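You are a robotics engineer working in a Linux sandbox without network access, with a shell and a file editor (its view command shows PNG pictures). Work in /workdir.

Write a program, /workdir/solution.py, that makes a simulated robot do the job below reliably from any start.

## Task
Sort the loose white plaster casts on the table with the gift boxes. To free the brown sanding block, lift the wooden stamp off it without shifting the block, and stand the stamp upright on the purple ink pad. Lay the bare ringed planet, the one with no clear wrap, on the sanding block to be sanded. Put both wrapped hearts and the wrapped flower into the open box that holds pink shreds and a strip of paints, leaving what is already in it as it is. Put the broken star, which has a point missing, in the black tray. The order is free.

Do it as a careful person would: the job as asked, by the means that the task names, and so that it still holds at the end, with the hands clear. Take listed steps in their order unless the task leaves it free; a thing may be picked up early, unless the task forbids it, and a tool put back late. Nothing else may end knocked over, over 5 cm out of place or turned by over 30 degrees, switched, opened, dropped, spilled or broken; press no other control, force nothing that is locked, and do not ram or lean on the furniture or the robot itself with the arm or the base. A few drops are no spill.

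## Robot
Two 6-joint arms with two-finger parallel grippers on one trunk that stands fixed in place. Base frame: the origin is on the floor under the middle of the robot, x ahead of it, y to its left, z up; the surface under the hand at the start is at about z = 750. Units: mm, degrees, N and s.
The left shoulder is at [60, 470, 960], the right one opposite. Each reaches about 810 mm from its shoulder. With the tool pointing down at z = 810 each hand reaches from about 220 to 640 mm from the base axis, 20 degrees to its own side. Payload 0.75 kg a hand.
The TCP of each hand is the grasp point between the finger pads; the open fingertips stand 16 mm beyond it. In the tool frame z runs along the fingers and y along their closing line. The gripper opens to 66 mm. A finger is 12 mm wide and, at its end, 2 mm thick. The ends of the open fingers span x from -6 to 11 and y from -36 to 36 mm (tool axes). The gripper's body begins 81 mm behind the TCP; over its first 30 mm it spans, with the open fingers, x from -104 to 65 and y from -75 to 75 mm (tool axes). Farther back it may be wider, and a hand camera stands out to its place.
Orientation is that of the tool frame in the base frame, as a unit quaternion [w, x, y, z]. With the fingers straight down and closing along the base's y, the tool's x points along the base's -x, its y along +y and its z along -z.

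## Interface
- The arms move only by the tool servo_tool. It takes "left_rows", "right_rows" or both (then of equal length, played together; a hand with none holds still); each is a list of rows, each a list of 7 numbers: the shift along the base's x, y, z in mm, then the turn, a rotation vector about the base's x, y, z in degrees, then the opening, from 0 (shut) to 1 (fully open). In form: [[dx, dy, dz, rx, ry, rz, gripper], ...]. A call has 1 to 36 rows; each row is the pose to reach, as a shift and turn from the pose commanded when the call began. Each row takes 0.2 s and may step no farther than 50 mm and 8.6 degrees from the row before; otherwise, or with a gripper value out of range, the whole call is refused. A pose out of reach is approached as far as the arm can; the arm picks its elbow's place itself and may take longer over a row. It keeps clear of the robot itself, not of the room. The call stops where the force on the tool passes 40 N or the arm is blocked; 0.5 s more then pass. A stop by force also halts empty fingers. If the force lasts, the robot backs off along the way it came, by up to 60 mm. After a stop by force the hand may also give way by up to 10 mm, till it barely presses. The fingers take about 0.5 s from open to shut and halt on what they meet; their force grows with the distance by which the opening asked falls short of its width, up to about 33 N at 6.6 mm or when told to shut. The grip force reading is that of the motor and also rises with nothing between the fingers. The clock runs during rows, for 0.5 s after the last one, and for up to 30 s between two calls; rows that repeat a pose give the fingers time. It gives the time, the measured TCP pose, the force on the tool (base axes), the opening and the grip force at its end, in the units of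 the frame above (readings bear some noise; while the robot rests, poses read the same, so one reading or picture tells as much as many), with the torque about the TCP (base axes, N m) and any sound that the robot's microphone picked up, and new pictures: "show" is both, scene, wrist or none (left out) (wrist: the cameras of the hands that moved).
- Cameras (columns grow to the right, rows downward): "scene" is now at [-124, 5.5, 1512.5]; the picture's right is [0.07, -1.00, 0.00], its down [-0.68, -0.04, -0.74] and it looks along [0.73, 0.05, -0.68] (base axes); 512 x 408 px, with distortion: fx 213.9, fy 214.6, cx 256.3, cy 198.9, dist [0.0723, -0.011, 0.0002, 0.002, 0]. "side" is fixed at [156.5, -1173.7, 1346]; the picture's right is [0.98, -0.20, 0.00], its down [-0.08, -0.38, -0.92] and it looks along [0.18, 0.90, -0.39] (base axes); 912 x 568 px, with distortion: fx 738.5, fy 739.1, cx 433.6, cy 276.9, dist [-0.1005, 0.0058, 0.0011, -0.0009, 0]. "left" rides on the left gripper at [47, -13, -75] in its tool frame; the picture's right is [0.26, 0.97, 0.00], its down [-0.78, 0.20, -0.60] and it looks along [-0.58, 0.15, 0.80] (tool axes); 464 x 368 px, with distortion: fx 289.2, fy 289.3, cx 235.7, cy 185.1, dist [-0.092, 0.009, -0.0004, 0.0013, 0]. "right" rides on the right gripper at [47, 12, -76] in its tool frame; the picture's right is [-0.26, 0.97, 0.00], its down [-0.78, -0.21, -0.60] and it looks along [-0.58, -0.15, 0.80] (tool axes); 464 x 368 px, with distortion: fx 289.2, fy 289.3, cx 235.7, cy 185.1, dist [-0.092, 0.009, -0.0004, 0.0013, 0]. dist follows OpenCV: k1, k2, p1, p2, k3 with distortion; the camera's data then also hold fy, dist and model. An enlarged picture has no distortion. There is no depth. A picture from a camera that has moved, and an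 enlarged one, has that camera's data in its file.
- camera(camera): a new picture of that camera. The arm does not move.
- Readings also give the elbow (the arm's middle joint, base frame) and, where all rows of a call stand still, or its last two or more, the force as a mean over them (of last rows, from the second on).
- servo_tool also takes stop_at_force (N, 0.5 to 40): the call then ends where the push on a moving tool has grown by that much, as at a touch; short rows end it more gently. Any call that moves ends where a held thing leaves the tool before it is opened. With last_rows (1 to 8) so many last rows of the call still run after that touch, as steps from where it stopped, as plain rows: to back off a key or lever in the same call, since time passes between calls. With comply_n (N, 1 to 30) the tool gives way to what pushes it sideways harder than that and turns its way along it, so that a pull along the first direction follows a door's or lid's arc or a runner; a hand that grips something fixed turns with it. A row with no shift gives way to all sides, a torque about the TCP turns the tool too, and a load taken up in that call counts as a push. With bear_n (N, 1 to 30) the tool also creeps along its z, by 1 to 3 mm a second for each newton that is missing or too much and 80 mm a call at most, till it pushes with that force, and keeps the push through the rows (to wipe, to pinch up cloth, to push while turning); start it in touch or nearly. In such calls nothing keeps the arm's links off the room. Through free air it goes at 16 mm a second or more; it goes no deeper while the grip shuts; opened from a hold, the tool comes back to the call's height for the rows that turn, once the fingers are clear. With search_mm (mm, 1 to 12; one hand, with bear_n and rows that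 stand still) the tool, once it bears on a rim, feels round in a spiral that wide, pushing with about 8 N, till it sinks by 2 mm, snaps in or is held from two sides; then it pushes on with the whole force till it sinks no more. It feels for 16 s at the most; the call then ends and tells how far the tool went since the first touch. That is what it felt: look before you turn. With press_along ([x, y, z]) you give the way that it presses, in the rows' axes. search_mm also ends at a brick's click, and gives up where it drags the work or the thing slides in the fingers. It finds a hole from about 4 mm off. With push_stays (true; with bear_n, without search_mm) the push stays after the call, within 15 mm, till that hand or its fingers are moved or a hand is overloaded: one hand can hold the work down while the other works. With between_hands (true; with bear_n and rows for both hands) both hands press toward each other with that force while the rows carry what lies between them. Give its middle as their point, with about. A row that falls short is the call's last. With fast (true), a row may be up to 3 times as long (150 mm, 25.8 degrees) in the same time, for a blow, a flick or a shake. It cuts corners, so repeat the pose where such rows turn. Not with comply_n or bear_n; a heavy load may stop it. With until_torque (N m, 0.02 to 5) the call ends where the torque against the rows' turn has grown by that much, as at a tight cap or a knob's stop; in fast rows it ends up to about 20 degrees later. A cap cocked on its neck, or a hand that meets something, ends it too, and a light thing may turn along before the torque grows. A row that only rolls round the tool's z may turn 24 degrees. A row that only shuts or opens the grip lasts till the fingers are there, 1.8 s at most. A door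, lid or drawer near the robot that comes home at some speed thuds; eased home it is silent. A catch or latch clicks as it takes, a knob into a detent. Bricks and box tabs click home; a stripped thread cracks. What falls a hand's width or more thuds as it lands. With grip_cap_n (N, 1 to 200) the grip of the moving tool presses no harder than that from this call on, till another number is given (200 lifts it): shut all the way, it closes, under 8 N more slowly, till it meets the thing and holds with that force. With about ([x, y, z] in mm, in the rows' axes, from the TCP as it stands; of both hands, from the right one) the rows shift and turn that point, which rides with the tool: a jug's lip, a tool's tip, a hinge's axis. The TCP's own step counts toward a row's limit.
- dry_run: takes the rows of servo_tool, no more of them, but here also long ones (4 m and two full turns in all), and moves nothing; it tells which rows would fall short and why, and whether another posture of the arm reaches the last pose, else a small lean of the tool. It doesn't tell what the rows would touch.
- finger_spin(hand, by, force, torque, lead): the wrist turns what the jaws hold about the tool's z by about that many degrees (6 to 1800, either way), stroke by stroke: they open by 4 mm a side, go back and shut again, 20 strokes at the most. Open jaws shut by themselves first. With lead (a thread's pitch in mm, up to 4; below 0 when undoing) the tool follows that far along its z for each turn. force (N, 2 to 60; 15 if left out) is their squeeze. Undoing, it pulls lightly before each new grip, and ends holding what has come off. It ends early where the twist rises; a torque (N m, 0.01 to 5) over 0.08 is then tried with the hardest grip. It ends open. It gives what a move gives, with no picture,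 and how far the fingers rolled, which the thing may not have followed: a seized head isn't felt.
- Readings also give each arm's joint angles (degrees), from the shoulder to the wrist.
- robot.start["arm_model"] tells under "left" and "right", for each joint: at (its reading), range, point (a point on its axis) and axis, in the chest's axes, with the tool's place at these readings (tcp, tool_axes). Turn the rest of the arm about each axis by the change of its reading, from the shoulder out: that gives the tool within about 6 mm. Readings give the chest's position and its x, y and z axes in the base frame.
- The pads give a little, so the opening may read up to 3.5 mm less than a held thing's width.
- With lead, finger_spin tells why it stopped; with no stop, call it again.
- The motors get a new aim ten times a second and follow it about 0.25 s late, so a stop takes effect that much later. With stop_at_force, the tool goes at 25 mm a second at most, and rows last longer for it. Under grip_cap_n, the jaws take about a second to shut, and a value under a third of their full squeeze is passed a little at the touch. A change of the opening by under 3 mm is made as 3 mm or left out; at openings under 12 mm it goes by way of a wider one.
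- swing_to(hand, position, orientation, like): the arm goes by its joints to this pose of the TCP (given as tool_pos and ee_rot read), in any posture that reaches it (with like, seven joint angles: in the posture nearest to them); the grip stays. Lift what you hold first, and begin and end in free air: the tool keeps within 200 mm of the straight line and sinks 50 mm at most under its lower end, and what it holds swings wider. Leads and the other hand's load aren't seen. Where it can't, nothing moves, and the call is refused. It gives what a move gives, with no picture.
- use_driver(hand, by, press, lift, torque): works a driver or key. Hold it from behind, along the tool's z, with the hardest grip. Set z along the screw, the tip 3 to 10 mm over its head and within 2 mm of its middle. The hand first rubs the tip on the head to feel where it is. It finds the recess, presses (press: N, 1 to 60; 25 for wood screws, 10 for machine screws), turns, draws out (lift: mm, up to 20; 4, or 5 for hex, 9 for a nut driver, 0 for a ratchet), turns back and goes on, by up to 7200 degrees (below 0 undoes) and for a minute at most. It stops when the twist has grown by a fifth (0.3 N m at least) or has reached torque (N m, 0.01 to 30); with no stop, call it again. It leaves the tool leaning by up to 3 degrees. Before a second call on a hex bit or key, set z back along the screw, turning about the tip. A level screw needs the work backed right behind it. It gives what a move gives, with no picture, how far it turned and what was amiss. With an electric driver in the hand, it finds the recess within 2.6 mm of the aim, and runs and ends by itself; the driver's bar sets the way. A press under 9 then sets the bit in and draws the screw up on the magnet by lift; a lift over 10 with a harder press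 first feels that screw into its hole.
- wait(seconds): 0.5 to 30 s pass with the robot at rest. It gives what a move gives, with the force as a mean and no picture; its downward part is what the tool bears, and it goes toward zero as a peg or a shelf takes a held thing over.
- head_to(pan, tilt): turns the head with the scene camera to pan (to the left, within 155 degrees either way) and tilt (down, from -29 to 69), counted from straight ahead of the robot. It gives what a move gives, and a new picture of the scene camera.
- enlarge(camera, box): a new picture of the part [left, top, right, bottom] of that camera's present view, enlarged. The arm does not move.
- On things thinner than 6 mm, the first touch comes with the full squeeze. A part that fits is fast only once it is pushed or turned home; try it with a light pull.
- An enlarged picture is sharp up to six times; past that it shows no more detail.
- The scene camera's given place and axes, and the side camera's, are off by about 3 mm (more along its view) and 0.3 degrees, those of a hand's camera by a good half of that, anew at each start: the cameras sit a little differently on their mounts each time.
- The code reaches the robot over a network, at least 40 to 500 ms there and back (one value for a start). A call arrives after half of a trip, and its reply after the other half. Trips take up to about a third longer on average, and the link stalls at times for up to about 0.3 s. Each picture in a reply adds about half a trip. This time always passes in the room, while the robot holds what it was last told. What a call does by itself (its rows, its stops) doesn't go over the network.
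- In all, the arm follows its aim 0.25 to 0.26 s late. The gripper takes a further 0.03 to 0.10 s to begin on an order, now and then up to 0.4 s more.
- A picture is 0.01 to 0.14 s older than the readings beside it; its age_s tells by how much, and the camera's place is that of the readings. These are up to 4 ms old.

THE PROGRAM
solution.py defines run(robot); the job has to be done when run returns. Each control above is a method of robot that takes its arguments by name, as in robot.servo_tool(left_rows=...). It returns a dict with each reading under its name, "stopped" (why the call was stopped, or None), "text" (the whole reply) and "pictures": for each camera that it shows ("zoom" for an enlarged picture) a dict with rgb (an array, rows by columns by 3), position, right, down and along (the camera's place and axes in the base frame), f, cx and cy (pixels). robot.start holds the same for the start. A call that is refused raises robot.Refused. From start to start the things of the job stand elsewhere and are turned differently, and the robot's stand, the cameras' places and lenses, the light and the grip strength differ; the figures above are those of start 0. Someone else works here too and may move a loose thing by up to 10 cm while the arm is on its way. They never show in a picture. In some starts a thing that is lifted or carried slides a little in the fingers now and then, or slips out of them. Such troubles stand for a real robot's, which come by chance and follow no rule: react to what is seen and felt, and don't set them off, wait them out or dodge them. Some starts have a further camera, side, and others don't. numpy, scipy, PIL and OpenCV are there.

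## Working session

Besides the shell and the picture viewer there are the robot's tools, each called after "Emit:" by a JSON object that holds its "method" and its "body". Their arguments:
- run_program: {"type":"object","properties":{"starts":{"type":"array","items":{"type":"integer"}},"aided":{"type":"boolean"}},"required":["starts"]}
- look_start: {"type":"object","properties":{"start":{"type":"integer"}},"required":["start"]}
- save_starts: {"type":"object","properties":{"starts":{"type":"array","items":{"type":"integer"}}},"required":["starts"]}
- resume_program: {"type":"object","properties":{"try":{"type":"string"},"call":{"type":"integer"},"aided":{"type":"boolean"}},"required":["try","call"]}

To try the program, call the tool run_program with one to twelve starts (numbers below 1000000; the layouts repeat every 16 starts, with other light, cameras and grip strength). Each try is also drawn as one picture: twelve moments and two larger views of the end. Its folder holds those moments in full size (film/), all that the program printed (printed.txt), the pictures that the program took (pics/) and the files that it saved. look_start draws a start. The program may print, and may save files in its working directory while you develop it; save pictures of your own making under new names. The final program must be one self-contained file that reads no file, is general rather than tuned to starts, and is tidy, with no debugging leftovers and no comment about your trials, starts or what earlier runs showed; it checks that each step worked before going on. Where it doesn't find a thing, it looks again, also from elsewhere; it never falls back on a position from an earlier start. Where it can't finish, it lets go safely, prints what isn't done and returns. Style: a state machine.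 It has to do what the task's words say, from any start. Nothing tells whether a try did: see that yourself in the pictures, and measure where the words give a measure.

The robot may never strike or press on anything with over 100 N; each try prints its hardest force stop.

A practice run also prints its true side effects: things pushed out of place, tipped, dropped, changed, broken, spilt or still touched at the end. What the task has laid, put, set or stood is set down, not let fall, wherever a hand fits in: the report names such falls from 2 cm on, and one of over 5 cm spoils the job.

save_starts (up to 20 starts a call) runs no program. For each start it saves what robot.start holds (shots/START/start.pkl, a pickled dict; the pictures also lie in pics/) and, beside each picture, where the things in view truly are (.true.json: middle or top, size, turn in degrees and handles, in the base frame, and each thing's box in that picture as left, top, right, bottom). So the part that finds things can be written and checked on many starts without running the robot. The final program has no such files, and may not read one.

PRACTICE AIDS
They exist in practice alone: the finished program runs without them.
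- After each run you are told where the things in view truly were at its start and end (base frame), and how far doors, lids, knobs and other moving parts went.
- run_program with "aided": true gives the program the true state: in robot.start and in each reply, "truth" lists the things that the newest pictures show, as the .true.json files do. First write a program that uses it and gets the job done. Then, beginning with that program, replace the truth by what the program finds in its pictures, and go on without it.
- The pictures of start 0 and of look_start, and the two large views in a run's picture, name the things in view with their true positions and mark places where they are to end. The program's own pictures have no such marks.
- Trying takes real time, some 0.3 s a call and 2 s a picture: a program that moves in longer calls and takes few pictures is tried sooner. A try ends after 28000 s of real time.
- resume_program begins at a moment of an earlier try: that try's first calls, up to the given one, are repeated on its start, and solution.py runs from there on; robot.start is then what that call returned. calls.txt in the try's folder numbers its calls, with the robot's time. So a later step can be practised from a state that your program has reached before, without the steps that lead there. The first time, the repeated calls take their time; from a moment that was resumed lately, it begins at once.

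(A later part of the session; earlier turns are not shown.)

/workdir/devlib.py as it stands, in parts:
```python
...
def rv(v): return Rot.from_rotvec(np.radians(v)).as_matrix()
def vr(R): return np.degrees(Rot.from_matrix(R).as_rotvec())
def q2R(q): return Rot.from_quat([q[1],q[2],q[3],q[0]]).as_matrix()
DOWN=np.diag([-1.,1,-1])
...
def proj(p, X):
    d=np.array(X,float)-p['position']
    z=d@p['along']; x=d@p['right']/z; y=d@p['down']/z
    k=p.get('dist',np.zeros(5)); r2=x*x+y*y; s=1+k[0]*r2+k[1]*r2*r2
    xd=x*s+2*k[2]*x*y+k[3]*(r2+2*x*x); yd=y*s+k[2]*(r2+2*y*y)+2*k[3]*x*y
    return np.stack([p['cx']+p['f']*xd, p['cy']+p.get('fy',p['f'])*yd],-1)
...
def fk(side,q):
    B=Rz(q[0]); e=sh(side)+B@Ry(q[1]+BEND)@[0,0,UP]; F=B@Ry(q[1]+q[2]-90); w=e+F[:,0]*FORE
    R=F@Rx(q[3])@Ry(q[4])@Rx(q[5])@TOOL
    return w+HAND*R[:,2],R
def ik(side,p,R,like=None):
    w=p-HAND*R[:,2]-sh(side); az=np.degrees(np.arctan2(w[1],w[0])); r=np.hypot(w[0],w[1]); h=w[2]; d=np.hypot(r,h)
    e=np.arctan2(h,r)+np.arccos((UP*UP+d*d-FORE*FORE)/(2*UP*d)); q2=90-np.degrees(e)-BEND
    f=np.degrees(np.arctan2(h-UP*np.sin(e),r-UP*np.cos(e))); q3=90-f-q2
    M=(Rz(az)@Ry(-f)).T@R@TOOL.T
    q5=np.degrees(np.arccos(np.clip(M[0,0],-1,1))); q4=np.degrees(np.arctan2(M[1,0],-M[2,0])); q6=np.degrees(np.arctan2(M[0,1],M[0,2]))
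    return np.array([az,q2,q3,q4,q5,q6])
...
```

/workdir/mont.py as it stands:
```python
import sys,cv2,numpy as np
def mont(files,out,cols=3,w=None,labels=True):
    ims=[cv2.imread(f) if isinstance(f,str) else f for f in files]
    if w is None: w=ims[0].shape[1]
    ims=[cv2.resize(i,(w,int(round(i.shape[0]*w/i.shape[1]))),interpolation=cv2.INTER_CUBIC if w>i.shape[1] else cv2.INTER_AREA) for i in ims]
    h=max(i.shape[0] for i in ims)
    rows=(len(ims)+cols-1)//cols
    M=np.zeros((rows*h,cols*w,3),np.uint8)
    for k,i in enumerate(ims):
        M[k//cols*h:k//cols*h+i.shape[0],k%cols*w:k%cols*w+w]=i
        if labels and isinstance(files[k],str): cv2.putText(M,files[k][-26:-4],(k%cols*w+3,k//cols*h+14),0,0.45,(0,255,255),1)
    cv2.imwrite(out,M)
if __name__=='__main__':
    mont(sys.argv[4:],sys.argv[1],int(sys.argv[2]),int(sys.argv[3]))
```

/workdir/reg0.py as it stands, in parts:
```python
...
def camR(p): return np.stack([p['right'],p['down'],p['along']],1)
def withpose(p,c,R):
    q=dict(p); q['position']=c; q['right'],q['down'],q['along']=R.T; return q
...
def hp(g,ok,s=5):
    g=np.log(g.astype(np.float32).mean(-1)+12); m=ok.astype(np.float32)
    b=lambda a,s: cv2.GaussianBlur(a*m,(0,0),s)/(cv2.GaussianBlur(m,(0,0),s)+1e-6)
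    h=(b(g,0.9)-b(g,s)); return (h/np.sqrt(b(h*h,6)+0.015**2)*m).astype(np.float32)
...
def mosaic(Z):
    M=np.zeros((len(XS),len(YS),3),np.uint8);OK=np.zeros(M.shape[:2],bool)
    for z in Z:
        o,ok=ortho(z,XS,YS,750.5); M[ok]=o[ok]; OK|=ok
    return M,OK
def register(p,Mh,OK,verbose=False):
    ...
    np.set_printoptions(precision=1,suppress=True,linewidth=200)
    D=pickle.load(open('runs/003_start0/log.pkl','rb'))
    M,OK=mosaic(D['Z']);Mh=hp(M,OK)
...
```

Emit:
{"method": "run_program", "body": {"starts": [13], "aided": true}}

```text
start 13: the program ran to its end; ended at 353 s after 223 calls; force stops 0; side effects: none; picture: runs/004_start13/film.png
truly, at the start (base frame, mm): stamp middle [414.0, -170.0, 820.0], turned -90.0 degrees; ink pad middle [410.0, -76.0, 757.0], turned 0.0 degrees; wrapped plaster heart middle [413.0, 340.0, 760.0], turned -90.0 degrees; sample box top [382.0, 179.0, 753.0], turned -88.0 degrees; wrapped plaster flower middle [377.0, 413.0, 760.0], turned -172.0 degrees; wrapped plaster heart middle [413.0, 10.0, 793.0], turned -90.0 degrees; plaster planet middle [415.0, -250.0, 761.0], turned 0.0 degrees; sanding block middle [415.0, -170.0, 766.0], turned -90.0 degrees; broken plaster star middle [408.0, -429.0, 759.0], turned 75.0 degrees; black tray top [530.0, -320.0, 754.0], turned -89.0 degrees; sample box tuck flap middle [476.0, 182.0, 928.0], turned to 59.0 degrees (shut 0.0, open 90.0); sample box lid middle [456.0, 181.0, 855.0], turned to 115.0 degrees (shut 0.0, open 150.0); orange paint pot lid middle [409.0, 138.0, 797.0], turned to -0.0 degrees (shut 0.0, open 160.0); green paint pot lid middle [409.0, 166.0, 797.0], turned to -0.0 degrees (shut 0.0, open 160.0); pink paint pot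 lid middle [410.0, 109.0, 797.0], turned to -0.0 degrees (shut 0.0, open 160.0); yellow paint pot lid middle [408.0, 195.0, 797.0], turned to -0.0 degrees (shut 0.0, open 160.0)
truly, at the end (base frame, mm): stamp middle [414.0, -169.0, 820.0], turned -90.0 degrees; ink pad middle [410.0, -76.0, 757.0], turned 0.0 degrees; wrapped plaster heart middle [413.0, 340.0, 760.0], turned -90.0 degrees; sample box top [391.0, 174.0, 753.0], turned -91.0 degrees; wrapped plaster flower middle [377.0, 413.0, 760.0], turned -172.0 degrees; wrapped plaster heart middle [413.0, 10.0, 793.0], turned -90.0 degrees; plaster planet middle [415.0, -250.0, 761.0], turned 0.0 degrees; sanding block middle [415.0, -169.0, 766.0], turned -90.0 degrees; broken plaster star middle [408.0, -429.0, 759.0], turned 75.0 degrees; black tray top [530.0, -320.0, 754.0], turned -89.0 degrees; sponge middle [415.0, 10.0, 767.0]; pink paint pot lid middle [414.0, 104.0, 796.0], turned to -0.0 degrees (shut 0.0, open 160.0); wrapped plaster star middle [383.0, 116.0, 779.0], turned -54.0 degrees; orange paint pot lid middle [414.0, 132.0, 796.0], turned to -0.0 degrees (shut 0.0, open 160.0); card offcut middle [473.0, 21.0, 752.0], turned -91.0 degrees; paper shred middle [433.0, 138.0, 785.0], its own corners [[434.0, 161.0, 786.0], [435.0, 115.0, 788.0], [433.0, 115.0, 784.0], [430.0, 161.0, 783.0]], 100% lying open
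truly, parts that move: sample box tuck flap turns from 0 (shut) to 90 (open) degrees: 59 at the start, 59 to 61 on the way, 61 at the end; sample box lid turns from 0 (shut) to 150 (open) degrees: 115 at the start, 111.8 to 115 on the way, 111.8 at the end; orange paint pot lid turns from 0 (shut) to 160 (open) degrees: -0 at the start, -0 to -0 on the way, -0 at the end; green paint pot lid turns from 0 (shut) to 160 (open) degrees: -0 at the start, -0 to -0 on the way, -0 at the end; pink paint pot lid turns from 0 (shut) to 160 (open) degrees: -0 at the start, -0 to -0 on the way, -0 at the end; yellow paint pot lid turns from 0 (shut) to 160 (open) degrees: -0 at the start, -0 to -0 on the way, -0 at the end; gift box lid turns from 0 (shut) to 150 (open) degrees: -0 at the start, -0 to -0 on the way, -0 at the end; gift box lid turns from 0 (shut) to 150 (open) degrees: -0 at the start, -0 to -0 on the way, -0 at the end
```

```bash
cd /workdir; cat runs/004_start13/printed.txt | cut -c1-300; cat > an2.py <<'E'
from reg0 import *
from mont import mont
np.set_printoptions(precision=2,suppress=True,linewidth=200)
D=pickle.load(open('runs/004_start13/log.pkl','rb'))
prev={}
for e in D['log'][:D['n1']]:
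    s=e['side'];r=e['r']; qc=ik(s,e['cp'],e['cR']); qm=ik(s,np.array(r[s+'_tool_pos']),q2R(r[s+'_ee_rot']))
    if s=='right' and len(prev.get('n',[]))<62:
        print(s[0],e['cp'].round(),'lag',qc-qm,'moved',qm-prev.get(s,qm)); prev.setdefault('n',[]).append(0)
    prev[s]=qm
W=[e['r']['pictures'][e['side']]['rgb'][...,::-1] for e in D['log'][D['n2']:] if e['r']['pictures']]
mont(W,'v/b.png',5,320)
E
python3 an2.py
```

```text
r [ 300. -520. 1080.] lag [ 0.29 -1.56  1.79 -0.69 -0.85  0.12] moved [0. 0. 0. 0. 0. 0.]
r [ 330. -520. 1030.] lag [ 0.75 -0.75  1.04 -0.94 -1.46  0.89] moved [ -0.69  -1.45  11.42   2.41 -19.18  -1.42]
r [ 330. -350. 1030.] lag [ 0.76  1.34 -0.75 -0.84 -0.32  1.08] moved [39.01  2.46 -2.06 -6.96 -0.94 40.2 ]
r [ 330. -350.  900.] lag [ 0.38  1.62  0.19 -0.93 -0.87  0.82] moved [  2.17   6.72  20.1   -5.91 -31.33   8.25]
r [ 339. -337.  897.] lag [ 0.2   1.37 -0.71 -0.42 -0.39  0.58] moved [ 0.22  2.96 -1.24  2.18 -1.61 -0.22]
r [ 326. -353.  901.] lag [ 0.4  -0.32  0.66 -1.01 -0.54  0.87] moved [ 1.06 -1.56  1.06 -4.94  2.8   0.4 ]
r [ 343. -347.  899.] lag [ 0.27  1.62 -0.78 -0.77 -0.67  1.42] moved [-1.86  0.34 -0.04  2.31 -3.58 -1.36]
r [ 327. -362.  900.] lag [ 0.41  0.21  0.26 -1.33 -0.29  1.87] moved [-0.64 -1.75  1.65 -0.48  1.73  3.01]
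r [ 331. -341.  894.] lag [ 0.1   1.89 -0.67 -0.65 -1.17  0.4 ] moved [ 3.35  1.1  -0.33 -0.7  -1.06  1.41]
r [ 324. -349.  907.] lag [ 0.07 -0.09 -0.09 -0.67 -0.57  1.21] moved [-1.76 -1.68 -0.08  3.01  2.11 -1.13]
r [ 336. -365.  901.] lag [ 0.21  1.84 -0.81 -1.54 -0.51  1.44] moved [-2.04  0.55 -0.27 -3.41  0.1  -0.61]
r [ 319. -354.  897.] lag [ 0.62  0.37  0.18 -0.71 -1.15  1.21] moved [ 1.8  -0.14  1.29  1.85 -0.14 -0.37]
r [ 328. -354.  886.] lag [ 0.09  2.03 -1.   -0.53 -0.85  1.32] moved [-1.25  1.7   0.24  1.48 -2.21  0.19]
r [ 314. -361.  900.] lag [ 0.16  0.47 -0.   -0.79 -0.54  0.75] moved [ 0.11 -2.87  0.03  0.7   3.8  -1.41]
r [ 327. -353.  903.] lag [ 0.2   1.75 -0.77 -0.69 -0.92  0.5 ] moved [ 0.83  0.05 -1.02 -1.73 -1.07 -0.11]
r [ 327. -351.  895.] lag [ 0.08  2.01 -0.28 -0.54 -0.69  0.93] moved [ 0.03  1.26 -0.1   0.44 -1.88  0.05]
r [ 328. -351.  900.] lag [ 0.36  1.43 -0.83 -0.89 -0.26  0.88] moved [ 0.81  0.06  0.02 -1.91  0.82  1.1 ]
r [ 325. -352.  893.] lag [ 0.27  2.11 -0.65 -0.46 -0.23  0.76] moved [-0.02  0.43 -0.01  0.1   0.2  -1.58]
r [ 325. -352.  893.] lag [ 0.24  1.91 -0.6  -0.38 -0.25  0.68] moved [ 0.03  0.2  -0.05 -0.08  0.02  0.09]
r [ 325. -352.  893.] lag [ 0.24  1.9  -0.61 -0.38 -0.23  0.67] moved [ 0.    0.01  0.01 -0.   -0.02  0.01]
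r [ 330. -352. 1030.] lag [ 0.19 -0.72  0.05 -0.42 -0.29  0.38] moved [ -2.6   -5.46 -21.94   6.71  31.29  -7.36]
r [ 330.  -70. 1030.] lag [ 0.19  0.32 -0.02 -0.14 -0.32  0.47] moved [ 32.86  37.88 -47.63  -4.25  12.63  31.96]
r [ 390.  -70. 1010.] lag [-0.38  0.51 -0.42  0.07 -0.52  0.03] moved [-3.79  5.09 -3.44 -3.98 -4.68 -3.18]
r [ 383.  -72. 1024.] lag [ 0.13 -1.87  0.51 -0.07 -0.3  -0.14] moved [ 0.81 -0.23  1.02 -1.88 -0.97 -0.93]
r [ 395.  -67. 1034.] lag [-0.23 -0.93 -0.71 -0.26 -0.22  0.27] moved [-0.2  -0.24 -1.36 -0.77 -0.75  0.21]
r [ 397.  -77. 1006.] lag [-0.31  0.78 -0.7   0.25  0.56  0.05] moved [-2.27  1.01 -0.1   3.81  1.57  0.28]
r [379. -69. 993.] lag [ 0.14  0.38  0.49 -0.27 -0.25 -0.22] moved [ 2.6   0.4   1.39 -1.78  0.15 -1.14]
r [ 387.  -57. 1036.] lag [ 0.1  -1.95 -0.53 -0.27 -0.27  0.38] moved [ 0.55 -0.01 -2.3  -1.62 -1.7   2.8 ]
r [ 384.  -69. 1034.] lag [-0.37 -1.8   0.18  0.37  0.75 -0.14] moved [-0.72 -0.83  0.01  1.45  1.42 -1.32]
r [388. -71. 985.] lag [-0.2   0.8  -0.36 -0.19  0.26 -0.16] moved [-0.62  1.67  2.63  0.22 -0.81 -0.51]
r [ 407.  -76. 1035.] lag [-0.13 -1.84 -0.61  0.15  0.18  0.21] moved [-1.97 -1.19 -2.41 -0.65 -0.73  0.88]
r [368. -63. 984.] lag [ 0.15  0.72 -0.01  0.4   0.5   0.02] moved [3.17 0.87 2.45 2.43 1.38 2.24]
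r [ 393.  -54. 1026.] lag [-0.25 -0.76 -0.93 -0.02 -0.1  -0.06] moved [-0.72 -0.17 -3.37 -1.21 -1.7  -4.63]
r [ 389.  -67. 1006.] lag [-0.2  -0.14 -0.1   0.12  0.53  0.16] moved [-0.8   0.06  1.22  0.57  1.16  1.14]
r [ 385.  -60. 1015.] lag [ 0.15 -0.93 -0.34  0.33 -0.12  0.45] moved [ 0.38 -0.12  0.24 -0.02 -0.31  1.12]
r [ 393.  -69. 1016.] lag [-0.09 -0.92 -0.42  0.15  0.22  0.46] moved [-1.   -0.04 -0.08  0.16  0.29  0.56]
r [ 390.  -69. 1006.] lag [ 0.23 -0.33  0.42 -0.13  0.    0.29] moved [ 0.38  0.14 -0.15 -1.    0.23  0.09]
r [ 390.  -69. 1006.] lag [ 0.23 -0.2   0.16 -0.19  0.25  0.37] moved [-0.   -0.13  0.27  0.07 -0.24 -0.08]
r [ 390.  -69. 1006.] lag [ 0.18 -0.27  0.22 -0.11  0.13  0.22] moved [ 0.05  0.06 -0.06 -0.08  0.12  0.16]
r [ 330.  -69. 1030.] lag [ 0.11 -1.81  0.41  0.36  0.32  0.32] moved [ 4.3  -3.97  3.24  3.76  5.07  2.51]
r [ 330. -490. 1030.] lag [ 0.44 -0.65  1.11 -0.85 -1.26  0.81] moved [-64.8  -45.58  51.77  10.71 -11.38 -65.24]
r [ 300. -490.  880.] lag [ 1.35  2.21  0.54 -2.23 -2.37  3.07] moved [ -2.11   0.74  29.94   3.18 -36.79  -5.25]
r [ 281. -494.  860.] lag [ 0.85  2.84 -0.04 -1.7  -1.48  2.51] moved [-0.7   2.3   2.13 -1.38 -0.05 -0.16]
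r [ 309. -493.  892.] lag [ 0.81  0.97 -0.76 -1.24 -1.53  1.27] moved [ 0.77 -1.04 -3.73  0.35  2.03  0.67]
r [ 322. -484.  894.] lag [ 1.05  0.71  0.2  -1.72 -1.82  2.21] moved [ 1.23 -0.11  0.2   2.94 -5.43 -0.84]
r [ 283. -479.  874.] lag [ 1.57  0.75  0.37 -2.22 -1.05  2.79] moved [ 0.48 -1.12  3.68 -1.3   3.96  1.39]
r [ 319. -495.  888.] lag [ 0.53  1.69 -0.45 -1.94 -1.75  1.81] moved [-1.5   2.05 -4.11 -1.23 -1.9   0.06]
r [ 293. -497.  883.] lag [ 0.83  0.3   0.81 -1.94 -1.45  2.47] moved [-1.25 -1.84  1.95 -0.36  2.21  0.11]
r [ 288. -485.  870.] lag [ 1.69  2.02  0.41 -2.22 -1.36  2.59] moved [ 2.08  1.34  0.64 -0.32 -0.14 -2.25]
r [ 294. -493.  867.] lag [ 0.77  2.02  0.06 -1.54 -2.21  2.52] moved [-2.22  1.39 -0.02  2.24 -0.67  2.23]
r [ 302. -498.  885.] lag [ 1.09  0.38  0.74 -2.15 -2.1   2.75] moved [-0.49 -3.01  0.12 -0.61 -2.34  1.82]
r [ 318. -496.  892.] lag [ 1.19  1.58 -0.44 -1.83 -1.11  2.24] moved [ 0.38  0.74 -2.    0.56 -0.28 -4.4 ]
r [ 306. -494.  887.] lag [ 0.87  0.84  0.39 -1.56 -0.76  2.09] moved [ 0.98 -0.1   0.57 -1.49  0.87  3.45]
r [ 293. -484.  874.] lag [ 1.29  1.86  0.44 -1.54 -1.15  2.09] moved [ 1.03  0.47  1.1   0.72  1.55 -2.25]
r [ 309. -493.  887.] lag [ 0.84  0.71 -0.4  -2.14 -1.82  2.66] moved [-0.88  0.11 -0.54  0.   -0.96  0.02]
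r [ 297. -490.  881.] lag [ 1.09  0.41  0.46 -1.85 -1.32  2.07] moved [ 0.02 -0.33  0.69 -0.17  0.33  0.03]
r [ 297. -490.  881.] lag [ 1.1   0.49  0.33 -1.88 -1.27  2.23] moved [-0.01 -0.08  0.14  0.03 -0.05 -0.15]
r [ 297. -490.  881.] lag [ 1.21  0.44  0.34 -2.08 -1.37  2.48] moved [-0.12  0.05 -0.01  0.2   0.11 -0.26]
r [ 330. -490. 1030.] lag [ 1.26 -0.56 -0.08 -1.18 -0.55  1.61] moved [  1.43  -1.63 -29.54  -3.05  36.82   4.92]
r [ 330. -420. 1030.] lag [ 1.13  0.37 -0.12 -1.11 -0.54  1.36] moved [17.05 -0.08 -0.65 -3.11  0.   17.77]
r [ 380. -420.  850.] lag [ 0.6   1.66  0.2  -2.16 -1.21  2.52] moved [ -0.91  21.74  16.26  -2.35 -43.8    1.46]
r [ 402. -418.  856.] lag [ 0.28  1.62 -0.98 -1.43 -0.79  1.18] moved [ 0.03  1.15 -0.88 -1.42 -3.3  -1.17]
```

View /workdir/v/b.png

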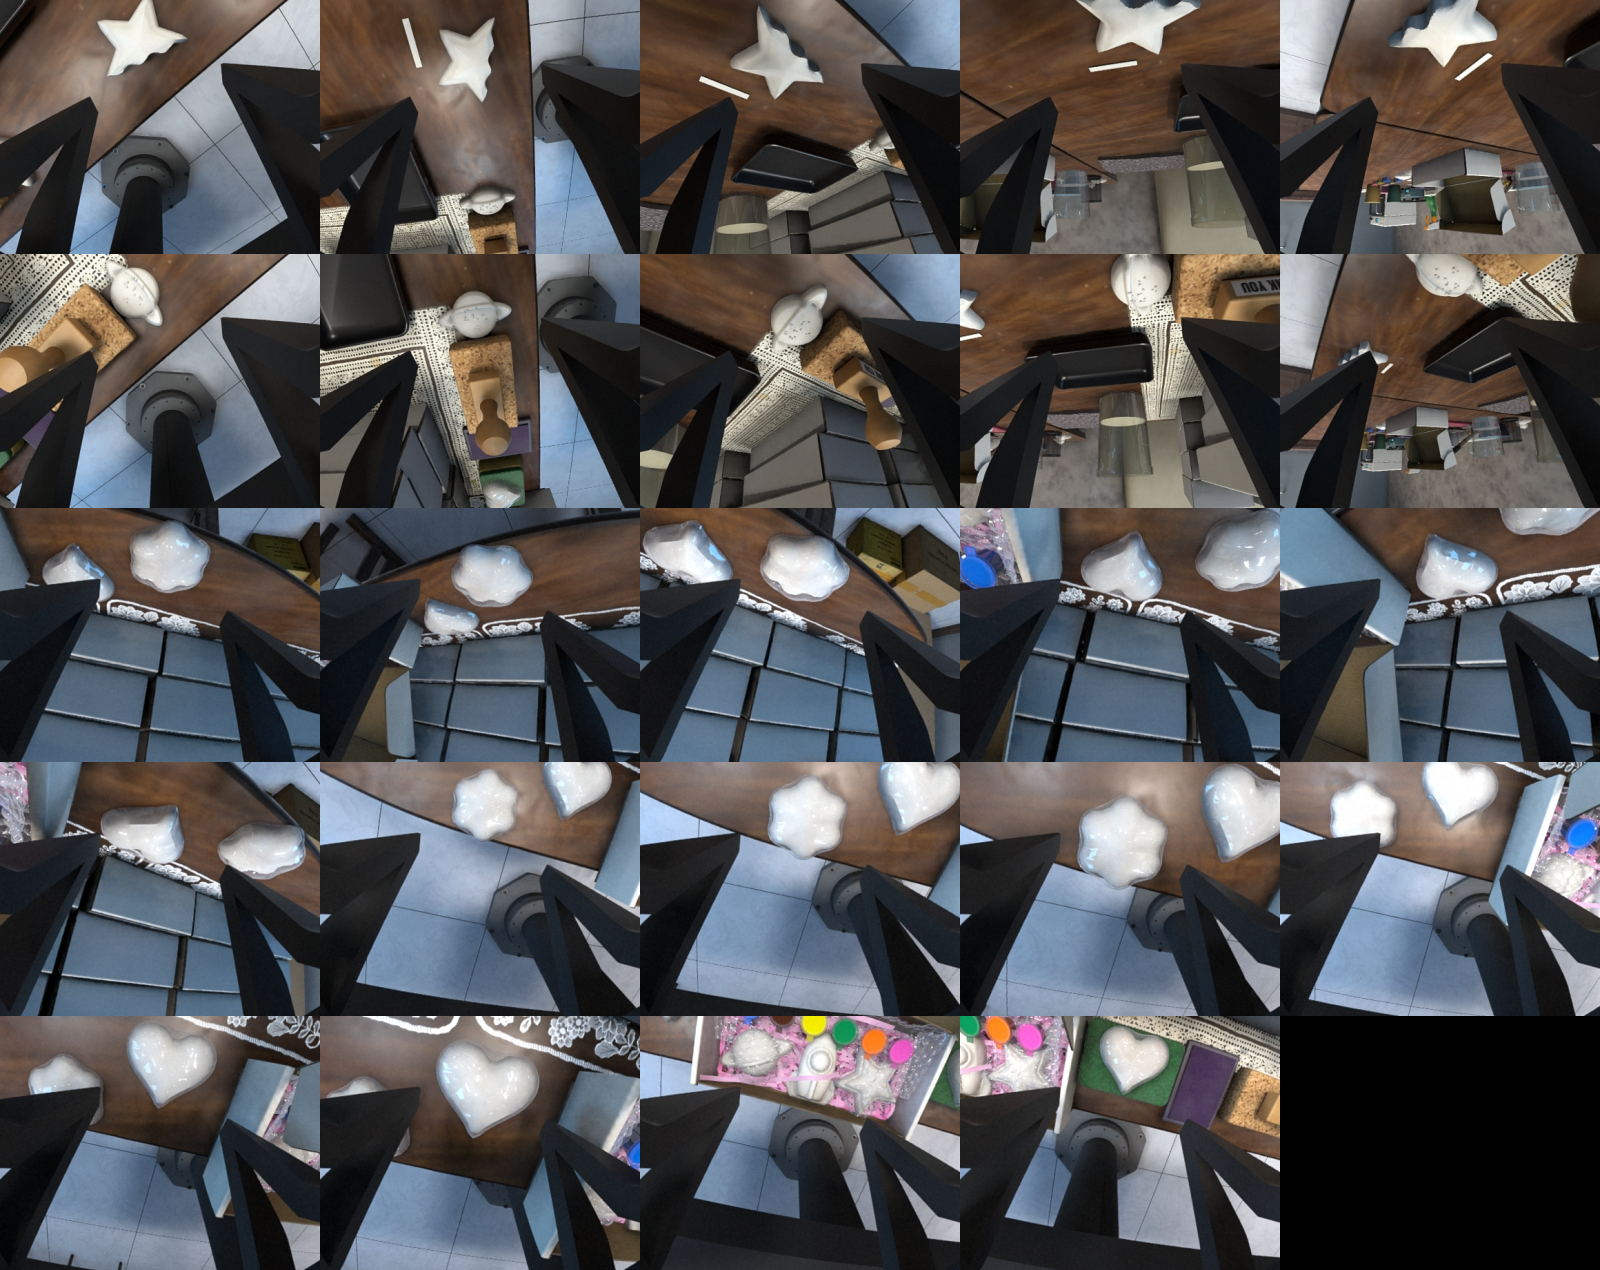

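```bash
cd /workdir; cat > an3.py <<'E'
from reg0 import *
np.set_printoptions(precision=2,suppress=True,linewidth=200)
def jac(side,q):
    p,R=fk(side,q); J=np.zeros((6,6))
    for j in range(6):
        d=np.zeros(6); d[j]=0.01; p2,R2=fk(side,q+d); J[:3,j]=(p2-p)/0.01; J[3:,j]=vr(R2@R.T)/0.01
    return J
for run in ('runs/004_start13','runs/003_start0'):
  D=pickle.load(open(run+'/log.pkl','rb'))
  for side in ('right','left'):
    E=[e for e in D['log'][:D.get('n1',50)] if e['side']==side]
    if len(E)<20: continue
    Q=np.array([ik(side,np.array(e['r'][side+'_tool_pos']),q2R(e['r'][side+'_ee_rot'])) for e in E])
    TAU=np.array([(lambda J:J[:3].T@e['r'][side+'_force']*57.3/1000+J[3:].T@e['r'][side+'_moment'])(jac(side,q)) for e,q in zip(E,Q)])
    def grav(q):
        u=np.sin(np.radians(q[1]+BEND)); f=np.sin(np.radians(q[1]+q[2])); p,R=fk(side,q); J=jac(side,q)
        return u,f,J[2,3]/3.5,J[2,4]/3.5
    G=np.array([grav(q) for q in Q])
    def lags(x): return np.array([ik(side,e['cp']+x[:3],e['cR']@rv(x[3:6])) for e in E])-Q
    def res(x):
        m=TAU*x[6:12]; m[:,1]+=x[12]*G[:,0]+x[13]*G[:,1]; m[:,2]+=x[14]*G[:,1]; m[:,3]+=x[15]*G[:,2]; m[:,4]+=x[16]*G[:,3]
        return (lags(x)-m).ravel()
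    s=least_squares(res,np.zeros(17)); print(run,side,'off',s.x[:6],'1/kp',s.x[6:12],'grav',s.x[12:],'rms',s.fun.reshape(-1,6).std(0))
    print(' start',D['start'][side+'_tool_pos'],vr(q2R(D['start'][side+'_ee_rot']).T@DOWN))
    mv=np.diff(Q,axis=0); Lg=lags(s.x)
    for j in range(6):
        a=mv[:,j]>0.5;b=mv[:,j]<-0.5
        print('  j',j,'tau+ %.2f %.2f tau- %.2f %.2f'%(TAU[1:][a,j].mean(),TAU[1:][a,j].std(),TAU[1:][b,j].mean(),TAU[1:][b,j].std()),'lag+ %.2f %.2f lag- %.2f %.2f'%(Lg[1:][a,j].mean(),Lg[1:][a,j].std(),Lg[1:][b,j].mean(),Lg[1:][b,j].std()))
D=pickle.load(open('runs/004_start13/log.pkl','rb'))
from mont import mont
ims=[]
for t,q,gap,w,z1,z2 in D['G'][:3]:
    R=q2R(q);t=np.array(t)
    for z,st,n in ((z1,20,12),(z2,10,6)):
        k=1.5; im=cv2.resize((255*(z['rgb'][...,::-1]/255.)**0.55).astype(np.uint8),None,fx=k,fy=k,interpolation=cv2.INTER_CUBIC)
        ax=R[:,0] if abs(R[:,0]@z['along'])<0.5 else R[:,1]
        for i in range(-n,n+1):
            c=(0,0,255) if i==0 else (0,200,255) if (i*st)%100==0 else (0,140,0)
            for a,b in ((t+ax*i*st+R[:,2]*20,t+ax*i*st-R[:,2]*240),(t+R[:,2]*i*st-ax*120,t+R[:,2]*i*st+ax*120)):
                ov=im.copy(); cv2.line(ov,*[tuple(int(v) for v in (proj(z,x)+.5)*k) for x in (a,b)],c,1); im=cv2.addWeighted(im,.5,ov,.5,0)
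        cv2.putText(im,'+',tuple(int(v) for v in proj(z,t+ax*45)*k),0,1,(0,0,255),2)
        ims.append(im)
mont(ims,'v/a.png',2)
E
python3 an3.py
```

```text
runs/004_start13 right off [ 1.89  0.09  9.53 -0.85 -1.13  0.02] 1/kp [-0.21 -0.18 -0.12 -0.23 -0.05 -1.69] grav [-0.8  -0.76 -0.7   1.97  0.61] rms [0.24 0.75 0.26 0.29 0.35 0.39]
 start [321.5, -148.1, 1023.0] [-0.34 -0.46  0.  ]
  j 0 tau+ -0.26 0.37 tau- 0.39 0.31 lag+ 0.16 0.23 lag- -0.17 0.18
  j 1 tau+ -0.26 1.50 tau- 0.78 1.33 lag+ 0.08 0.28 lag- -1.55 0.52
  j 2 tau+ -3.23 1.12 tau- 3.25 1.30 lag+ -0.15 0.21 lag- -1.11 0.26
  j 3 tau+ 0.00 0.25 tau- 0.07 0.23 lag+ -0.01 0.22 lag- -0.35 0.34
  j 4 tau+ -0.98 1.97 tau- 0.43 1.94 lag+ 0.20 0.23 lag- -0.46 0.25
  j 5 tau+ -0.01 0.05 tau- 0.00 0.06 lag+ 0.19 0.44 lag- -0.10 0.39
runs/004_start13 left off [-0.54 -0.12  8.41  0.98 -0.69  0.01] 1/kp [-0.21 -0.12 -0.13 -0.09  0.01 -1.03] grav [-0.49 -0.79 -0.38  0.01  0.6 ] rms [0.22 0.68 0.24 0.31 0.38 0.42]
 start [325.4, 140.7, 1055.2] [ 0.57 -0.34 -0.11]
  j 0 tau+ -0.24 0.39 tau- 0.28 0.33 lag+ 0.17 0.17 lag- -0.21 0.16
  j 1 tau+ -0.12 1.93 tau- 1.38 1.58 lag+ 0.09 0.26 lag- -1.55 0.45
  j 2 tau+ -3.60 1.11 tau- 4.22 1.68 lag+ 0.21 0.26 lag- -0.92 0.28
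  j 3 tau+ -0.08 0.20 tau- 0.04 0.21 lag+ 0.14 0.19 lag- -0.28 0.24
  j 4 tau+ -0.20 2.18 tau- 0.30 2.14 lag+ 0.27 0.24 lag- -0.46 0.25
  j 5 tau+ -0.02 0.06 tau- 0.01 0.06 lag+ 0.27 0.36 lag- -0.24 0.40
runs/003_start0 right off [-0.93 -1.26  8.28 -0.76 -0.53  0.15] 1/kp [-0.23 -0.33 -0.14  0.65  0.04  4.61] grav [-0.28 -0.51 -0.31 -0.05 -0.12] rms [0.23 0.64 0.23 0.32 0.32 0.28]
 start [340.0, -98.0, 1037.1] [-0.57 -0.46  0.11]
  j 0 tau+ -0.42 0.67 tau- 0.51 0.47 lag+ 0.20 0.12 lag- -0.29 0.20
  j 1 tau+ -0.79 1.38 tau- 1.56 1.40 lag+ 0.34 0.17 lag- -1.42 0.22
  j 2 tau+ -2.75 1.62 tau- 3.88 0.85 lag+ 0.18 0.23 lag- -0.86 0.12
  j 3 tau+ 0.16 0.20 tau- -0.14 0.26 lag+ 0.30 0.29 lag- -0.23 0.28
  j 4 tau+ 0.89 1.24 tau- -0.56 1.00 lag+ 0.40 0.17 lag- -0.19 0.23
  j 5 tau+ 0.05 0.04 tau- -0.05 0.01 lag+ 0.31 0.30 lag- -0.30 0.22
```

View /workdir/v/a.png

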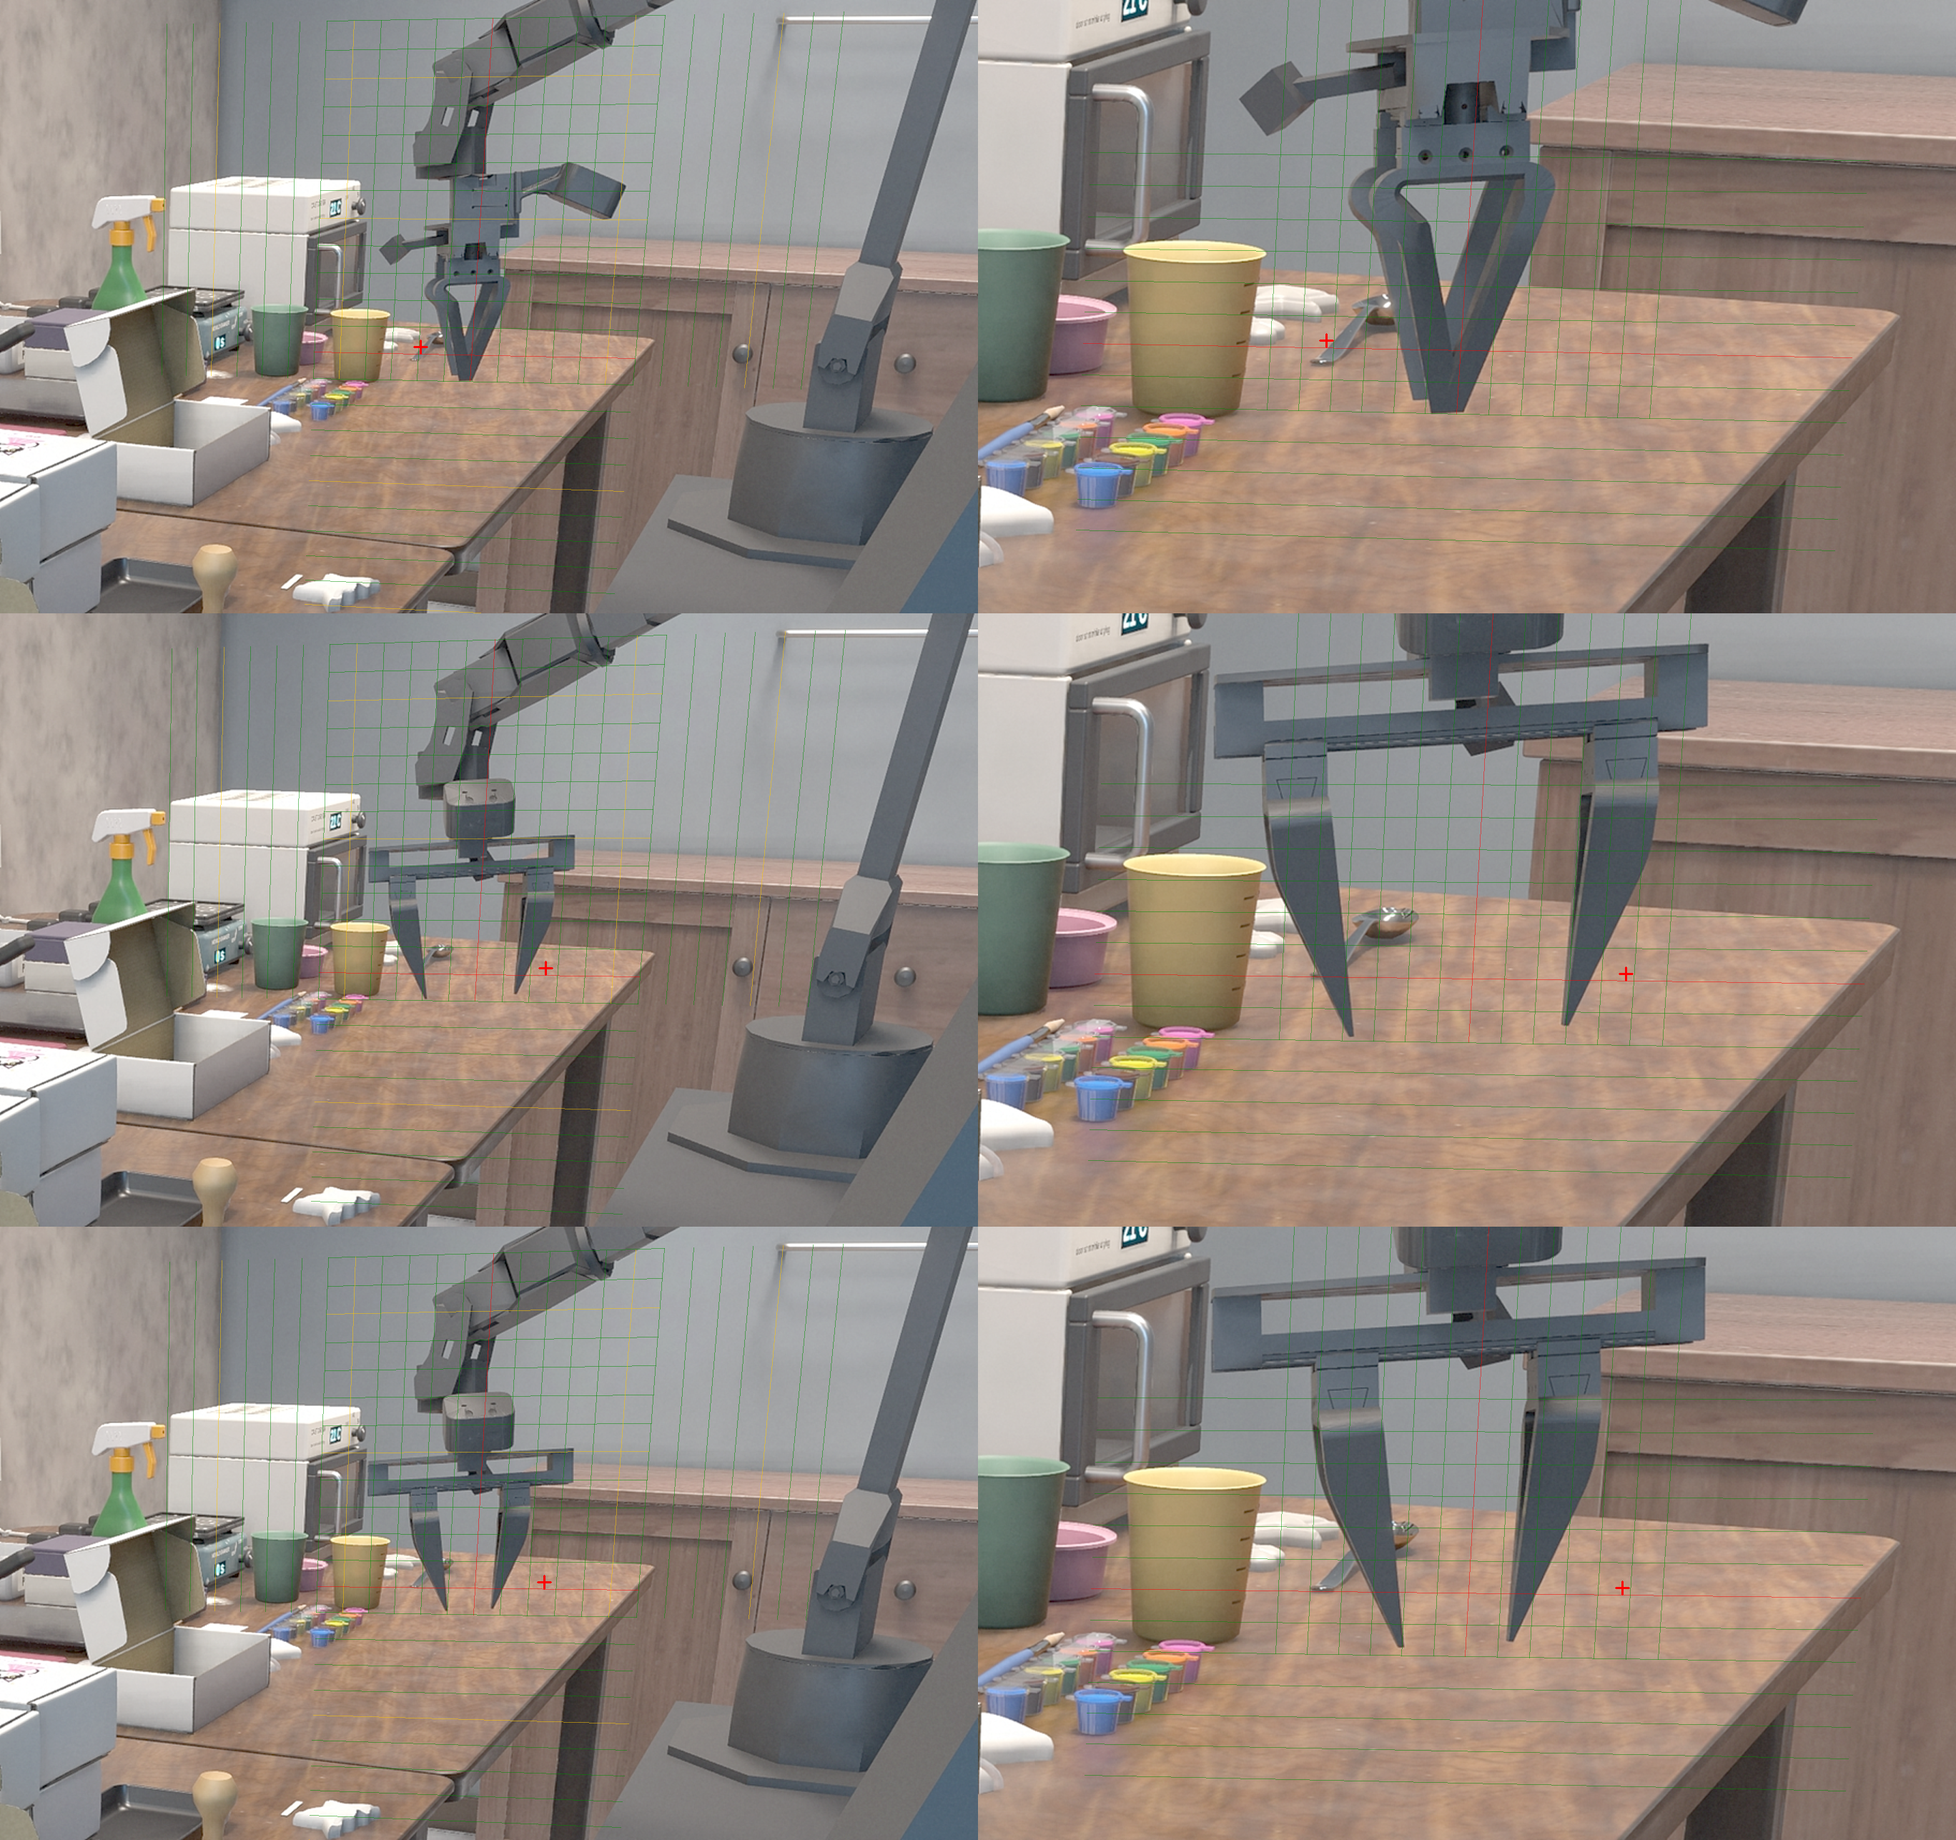

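```bash
cd /workdir; cat > an4.py <<'E'
from reg0 import *
from mont import mont
import warnings; warnings.simplefilter('ignore')
np.set_printoptions(precision=1,suppress=True,linewidth=200)
D=pickle.load(open('runs/004_start13/log.pkl','rb'))
M,OK=mosaic(D['Z']);Mh=hp(M,OK)
V=[]
for k,e in enumerate([e for e in D['log'][D['n2']:] if e['r']['pictures']]):
    s=e['side'];r=e['r'];p=r['pictures'][s]; o=register(p,Mh,OK)
    if o is None: print(k,'fail'); V.append(None); continue
    c,R,n,N,rms,_=o; dR=R@camR(p).T; t=np.array(r[s+'_tool_pos']); Rt=q2R(r[s+'_ee_rot'])
    tt=c+dR@(t-p['position'])
    print(k,s[0],t,np.delete(r[s+'_joint angles'],2),'dTCP',tt-t,'dR',vr(dR),'tool',Rt.T@vr(dR),n,N,'%.2f'%rms)
    V.append(withpose(p,c,R))
pickle.dump(V,open('V13.pkl','wb'))
E
python3 an4.py
```

```text
0 r [ 361.1 -403.   843. ] [  22.5    2.   136.8  -28.9   33.7 -103.4] dTCP [ 1.  -3.1 -3.6] dR [-3.6  4.2  4.2] tool [-3.6 -1.7 -5.7] 57 85 0.49
1 r [ 403.4 -421.3  853.4] [ 10.4  11.9 117.   -5.1  53.2 -76.8] dTCP [-3.6  7.2 -1.8] dR [-1.5  4.   5.4] tool [-3.6  1.6 -5.7] 176 232 0.51
2 r [ 387.3 -443.6  823.2] [ -5.2   8.4 133.7  32.7  31.1 -78. ] dTCP [-1.2 20.3 -2.5] dR [0.1 2.  6.2] tool [-3.5  1.6 -5.3] 179 217 0.37
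3 r [ 380.5 -430.4  820.3] [   9.9    3.7  148.1 -117.9    5.3  127.2] dTCP [16.7  1.6  0.4] dR [-5.3 -1.2  3.6] tool [ 2.7 -1.2 -5.8] 365 400 0.27
4 r [ 382.5 -410.1  816.3] [ 27.5  11.9 135.4 -55.   35.7 118.9] dTCP [10.9 -3.6  3.5] dR [-4.9  2.8  3.8] tool [ 2.8 -1.5 -6. ] 311 350 0.30
5 r [ 358.1 -222.1  868.8] [ 49.4  14.7 111.6 -23.7  54.1 -86.1] dTCP [ 38.  -28.2   7. ] dR [ 5.2 16.4  2.8] tool [ -2.6 -16.7  -4.3] 50 91 0.57
6 r [ 411.4 -240.6  883.1] [ 34.7  21.3  95.6  -3.6  66.8 -54.5] dTCP [ 0.4  0.4 -1.5] dR [-3.1  2.9  5.3] tool [-2.5  3.1 -5.5] 140 168 0.31
7 r [ 387.5 -274.3  851.3] [ 27.1   8.8 124.8  14.5  29.9 -30.2] dTCP [-0.1  7.  -8.1] dR [-2.8  1.5  6.1] tool [-1.2  3.2 -6. ] 202 220 0.30
8 r [ 370.6 -251.5  845.8] [ 46.    9.2 130.4 -51.5  27.2  90. ] dTCP [15.1 -4.3 -1. ] dR [-6.   0.2  3.2] tool [ 3.5  0.2 -5.8] 259 289 0.28
9 r [ 381.5 -222.4  843.7] [ 51.9  23.8 106.6 -36.   58.8 117.9] dTCP [13.9 -6.5  3.9] dR [-5.3  2.3  3.5] tool [ 2.8 -2.1 -5.8] 273 288 0.26
10 l [351.7 413.1 824.6] [ 15.1  -0.7 149.4 -44.8   8.5  58.2] dTCP [-1.9  1.   0. ] dR [0.4 0.3 0.4] tool [-0.5  0.3 -0.2] 218 291 0.47
11 l [347.7 431.2 817. ] [  -7.6    3.4  148.9   71.9   23.7 -114.2] dTCP [-4.4  3.9 -1.9] dR [1.4 0.9 0.9] tool [-0.8  1.6 -0.5] 150 209 0.48
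12 l [350.4 403.9 808.5] [ 29.6   7.2 151.2 -98.3  25.7 143.1] dTCP [-3.9  2.1 -1.9] dR [0.1 1.4 0.5] tool [-0.8  1.3 -0.1] 156 219 0.46
13 l [387.3 341.7 823. ] [ 27.6   7.8 137.3 -43.9  15.8  67.6] dTCP [-2.4  2.5 -0.7] dR [-0.1  0.7  0.1] tool [ 0.1  0.7 -0.1] 122 178 0.43
14 l [389.8 358.  819.7] [   9.7    8.4  140.5   75.1   16.5 -101.5] dTCP [-1.3  5.9 -0.7] dR [0.6 1.5 0.5] tool [ 0.2  1.6 -0.7] 76 106 0.39
15 l [379.9 335.1 805.6] [ 39.2  14.8 137.4 -76.   30.4 127.8] dTCP [-3.6  2.9 -2.5] dR [-0.2  1.3  0.4] tool [-0.5  1.3 -0.1] 120 182 0.47
16 l [335.8 412.9 850.7] [  16.2   -7.3  146.   -16.    23.9 -149.9] dTCP [-33.8   3.6 -11.3] dR [  1.1 -19.8   0.2] tool [ 1.1 19.8 -0.3] 33 73 0.57
17 l [360.8 413.8 825.2] [  12.5    4.9  135.6   -5.7   30.9 -163.1] dTCP [31.  11.2  5. ] dR [-2.9 17.3 -2.9] tool [ -3.4 -17.2   2.7] 29 68 0.62
18 l [369.9 413.2 798.9] [  13.1    9.4  138.3  -13.4   19.1 -154.4] dTCP [34.2 14.1 -1.3] dR [-8.8 32.7 -0.3] tool [ -8.4 -32.7  -1.2] 18 45 0.62
19 l [365.1 343.8 847.1] [  28.6    2.5  134.7  -21.4   29.2 -133.5] dTCP [-43.8   9.6 -16.1] dR [ -2.6 -28.3  -1.4] tool [-3.  28.3 -0.4] 20 42 0.51
20 l [395.3 340.7 824.7] [  23.7   12.9  123.4   -7.9   36.1 -150.6] dTCP [ 2.  -0.3 -1.4] dR [ 3.1  1.1 -0.8] tool [ 3.  -1.1  1.3] 21 33 0.35
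21 l [405.1 340.4 797.9] [  24.2   16.7  125.9  -15.4   25.8 -142.4] dTCP [ 17.9   7.7 -28. ] dR [ 6.4 31.9  9.3] tool [  8.5 -32.1  -6.9] 11 21 0.46
22 l [350.1 185.5 904.9] [  50.1   11.2  107.3  -14.2   55.1 -122.2] dTCP [-102.7    9.4  -51.3] dR [ -1.1 -41.8   1.4] tool [-0.7 41.8 -3. ] 15 30 0.60
23 l [383.2  14.8 901.2] [  59.2   41.2   58.7  -13.3   75.1 -118. ] dTCP [48.  13.5 -8.4] dR [-2.5 10.8 -5.2] tool [ -3.8 -10.6   4.9] 39 67 0.61
```

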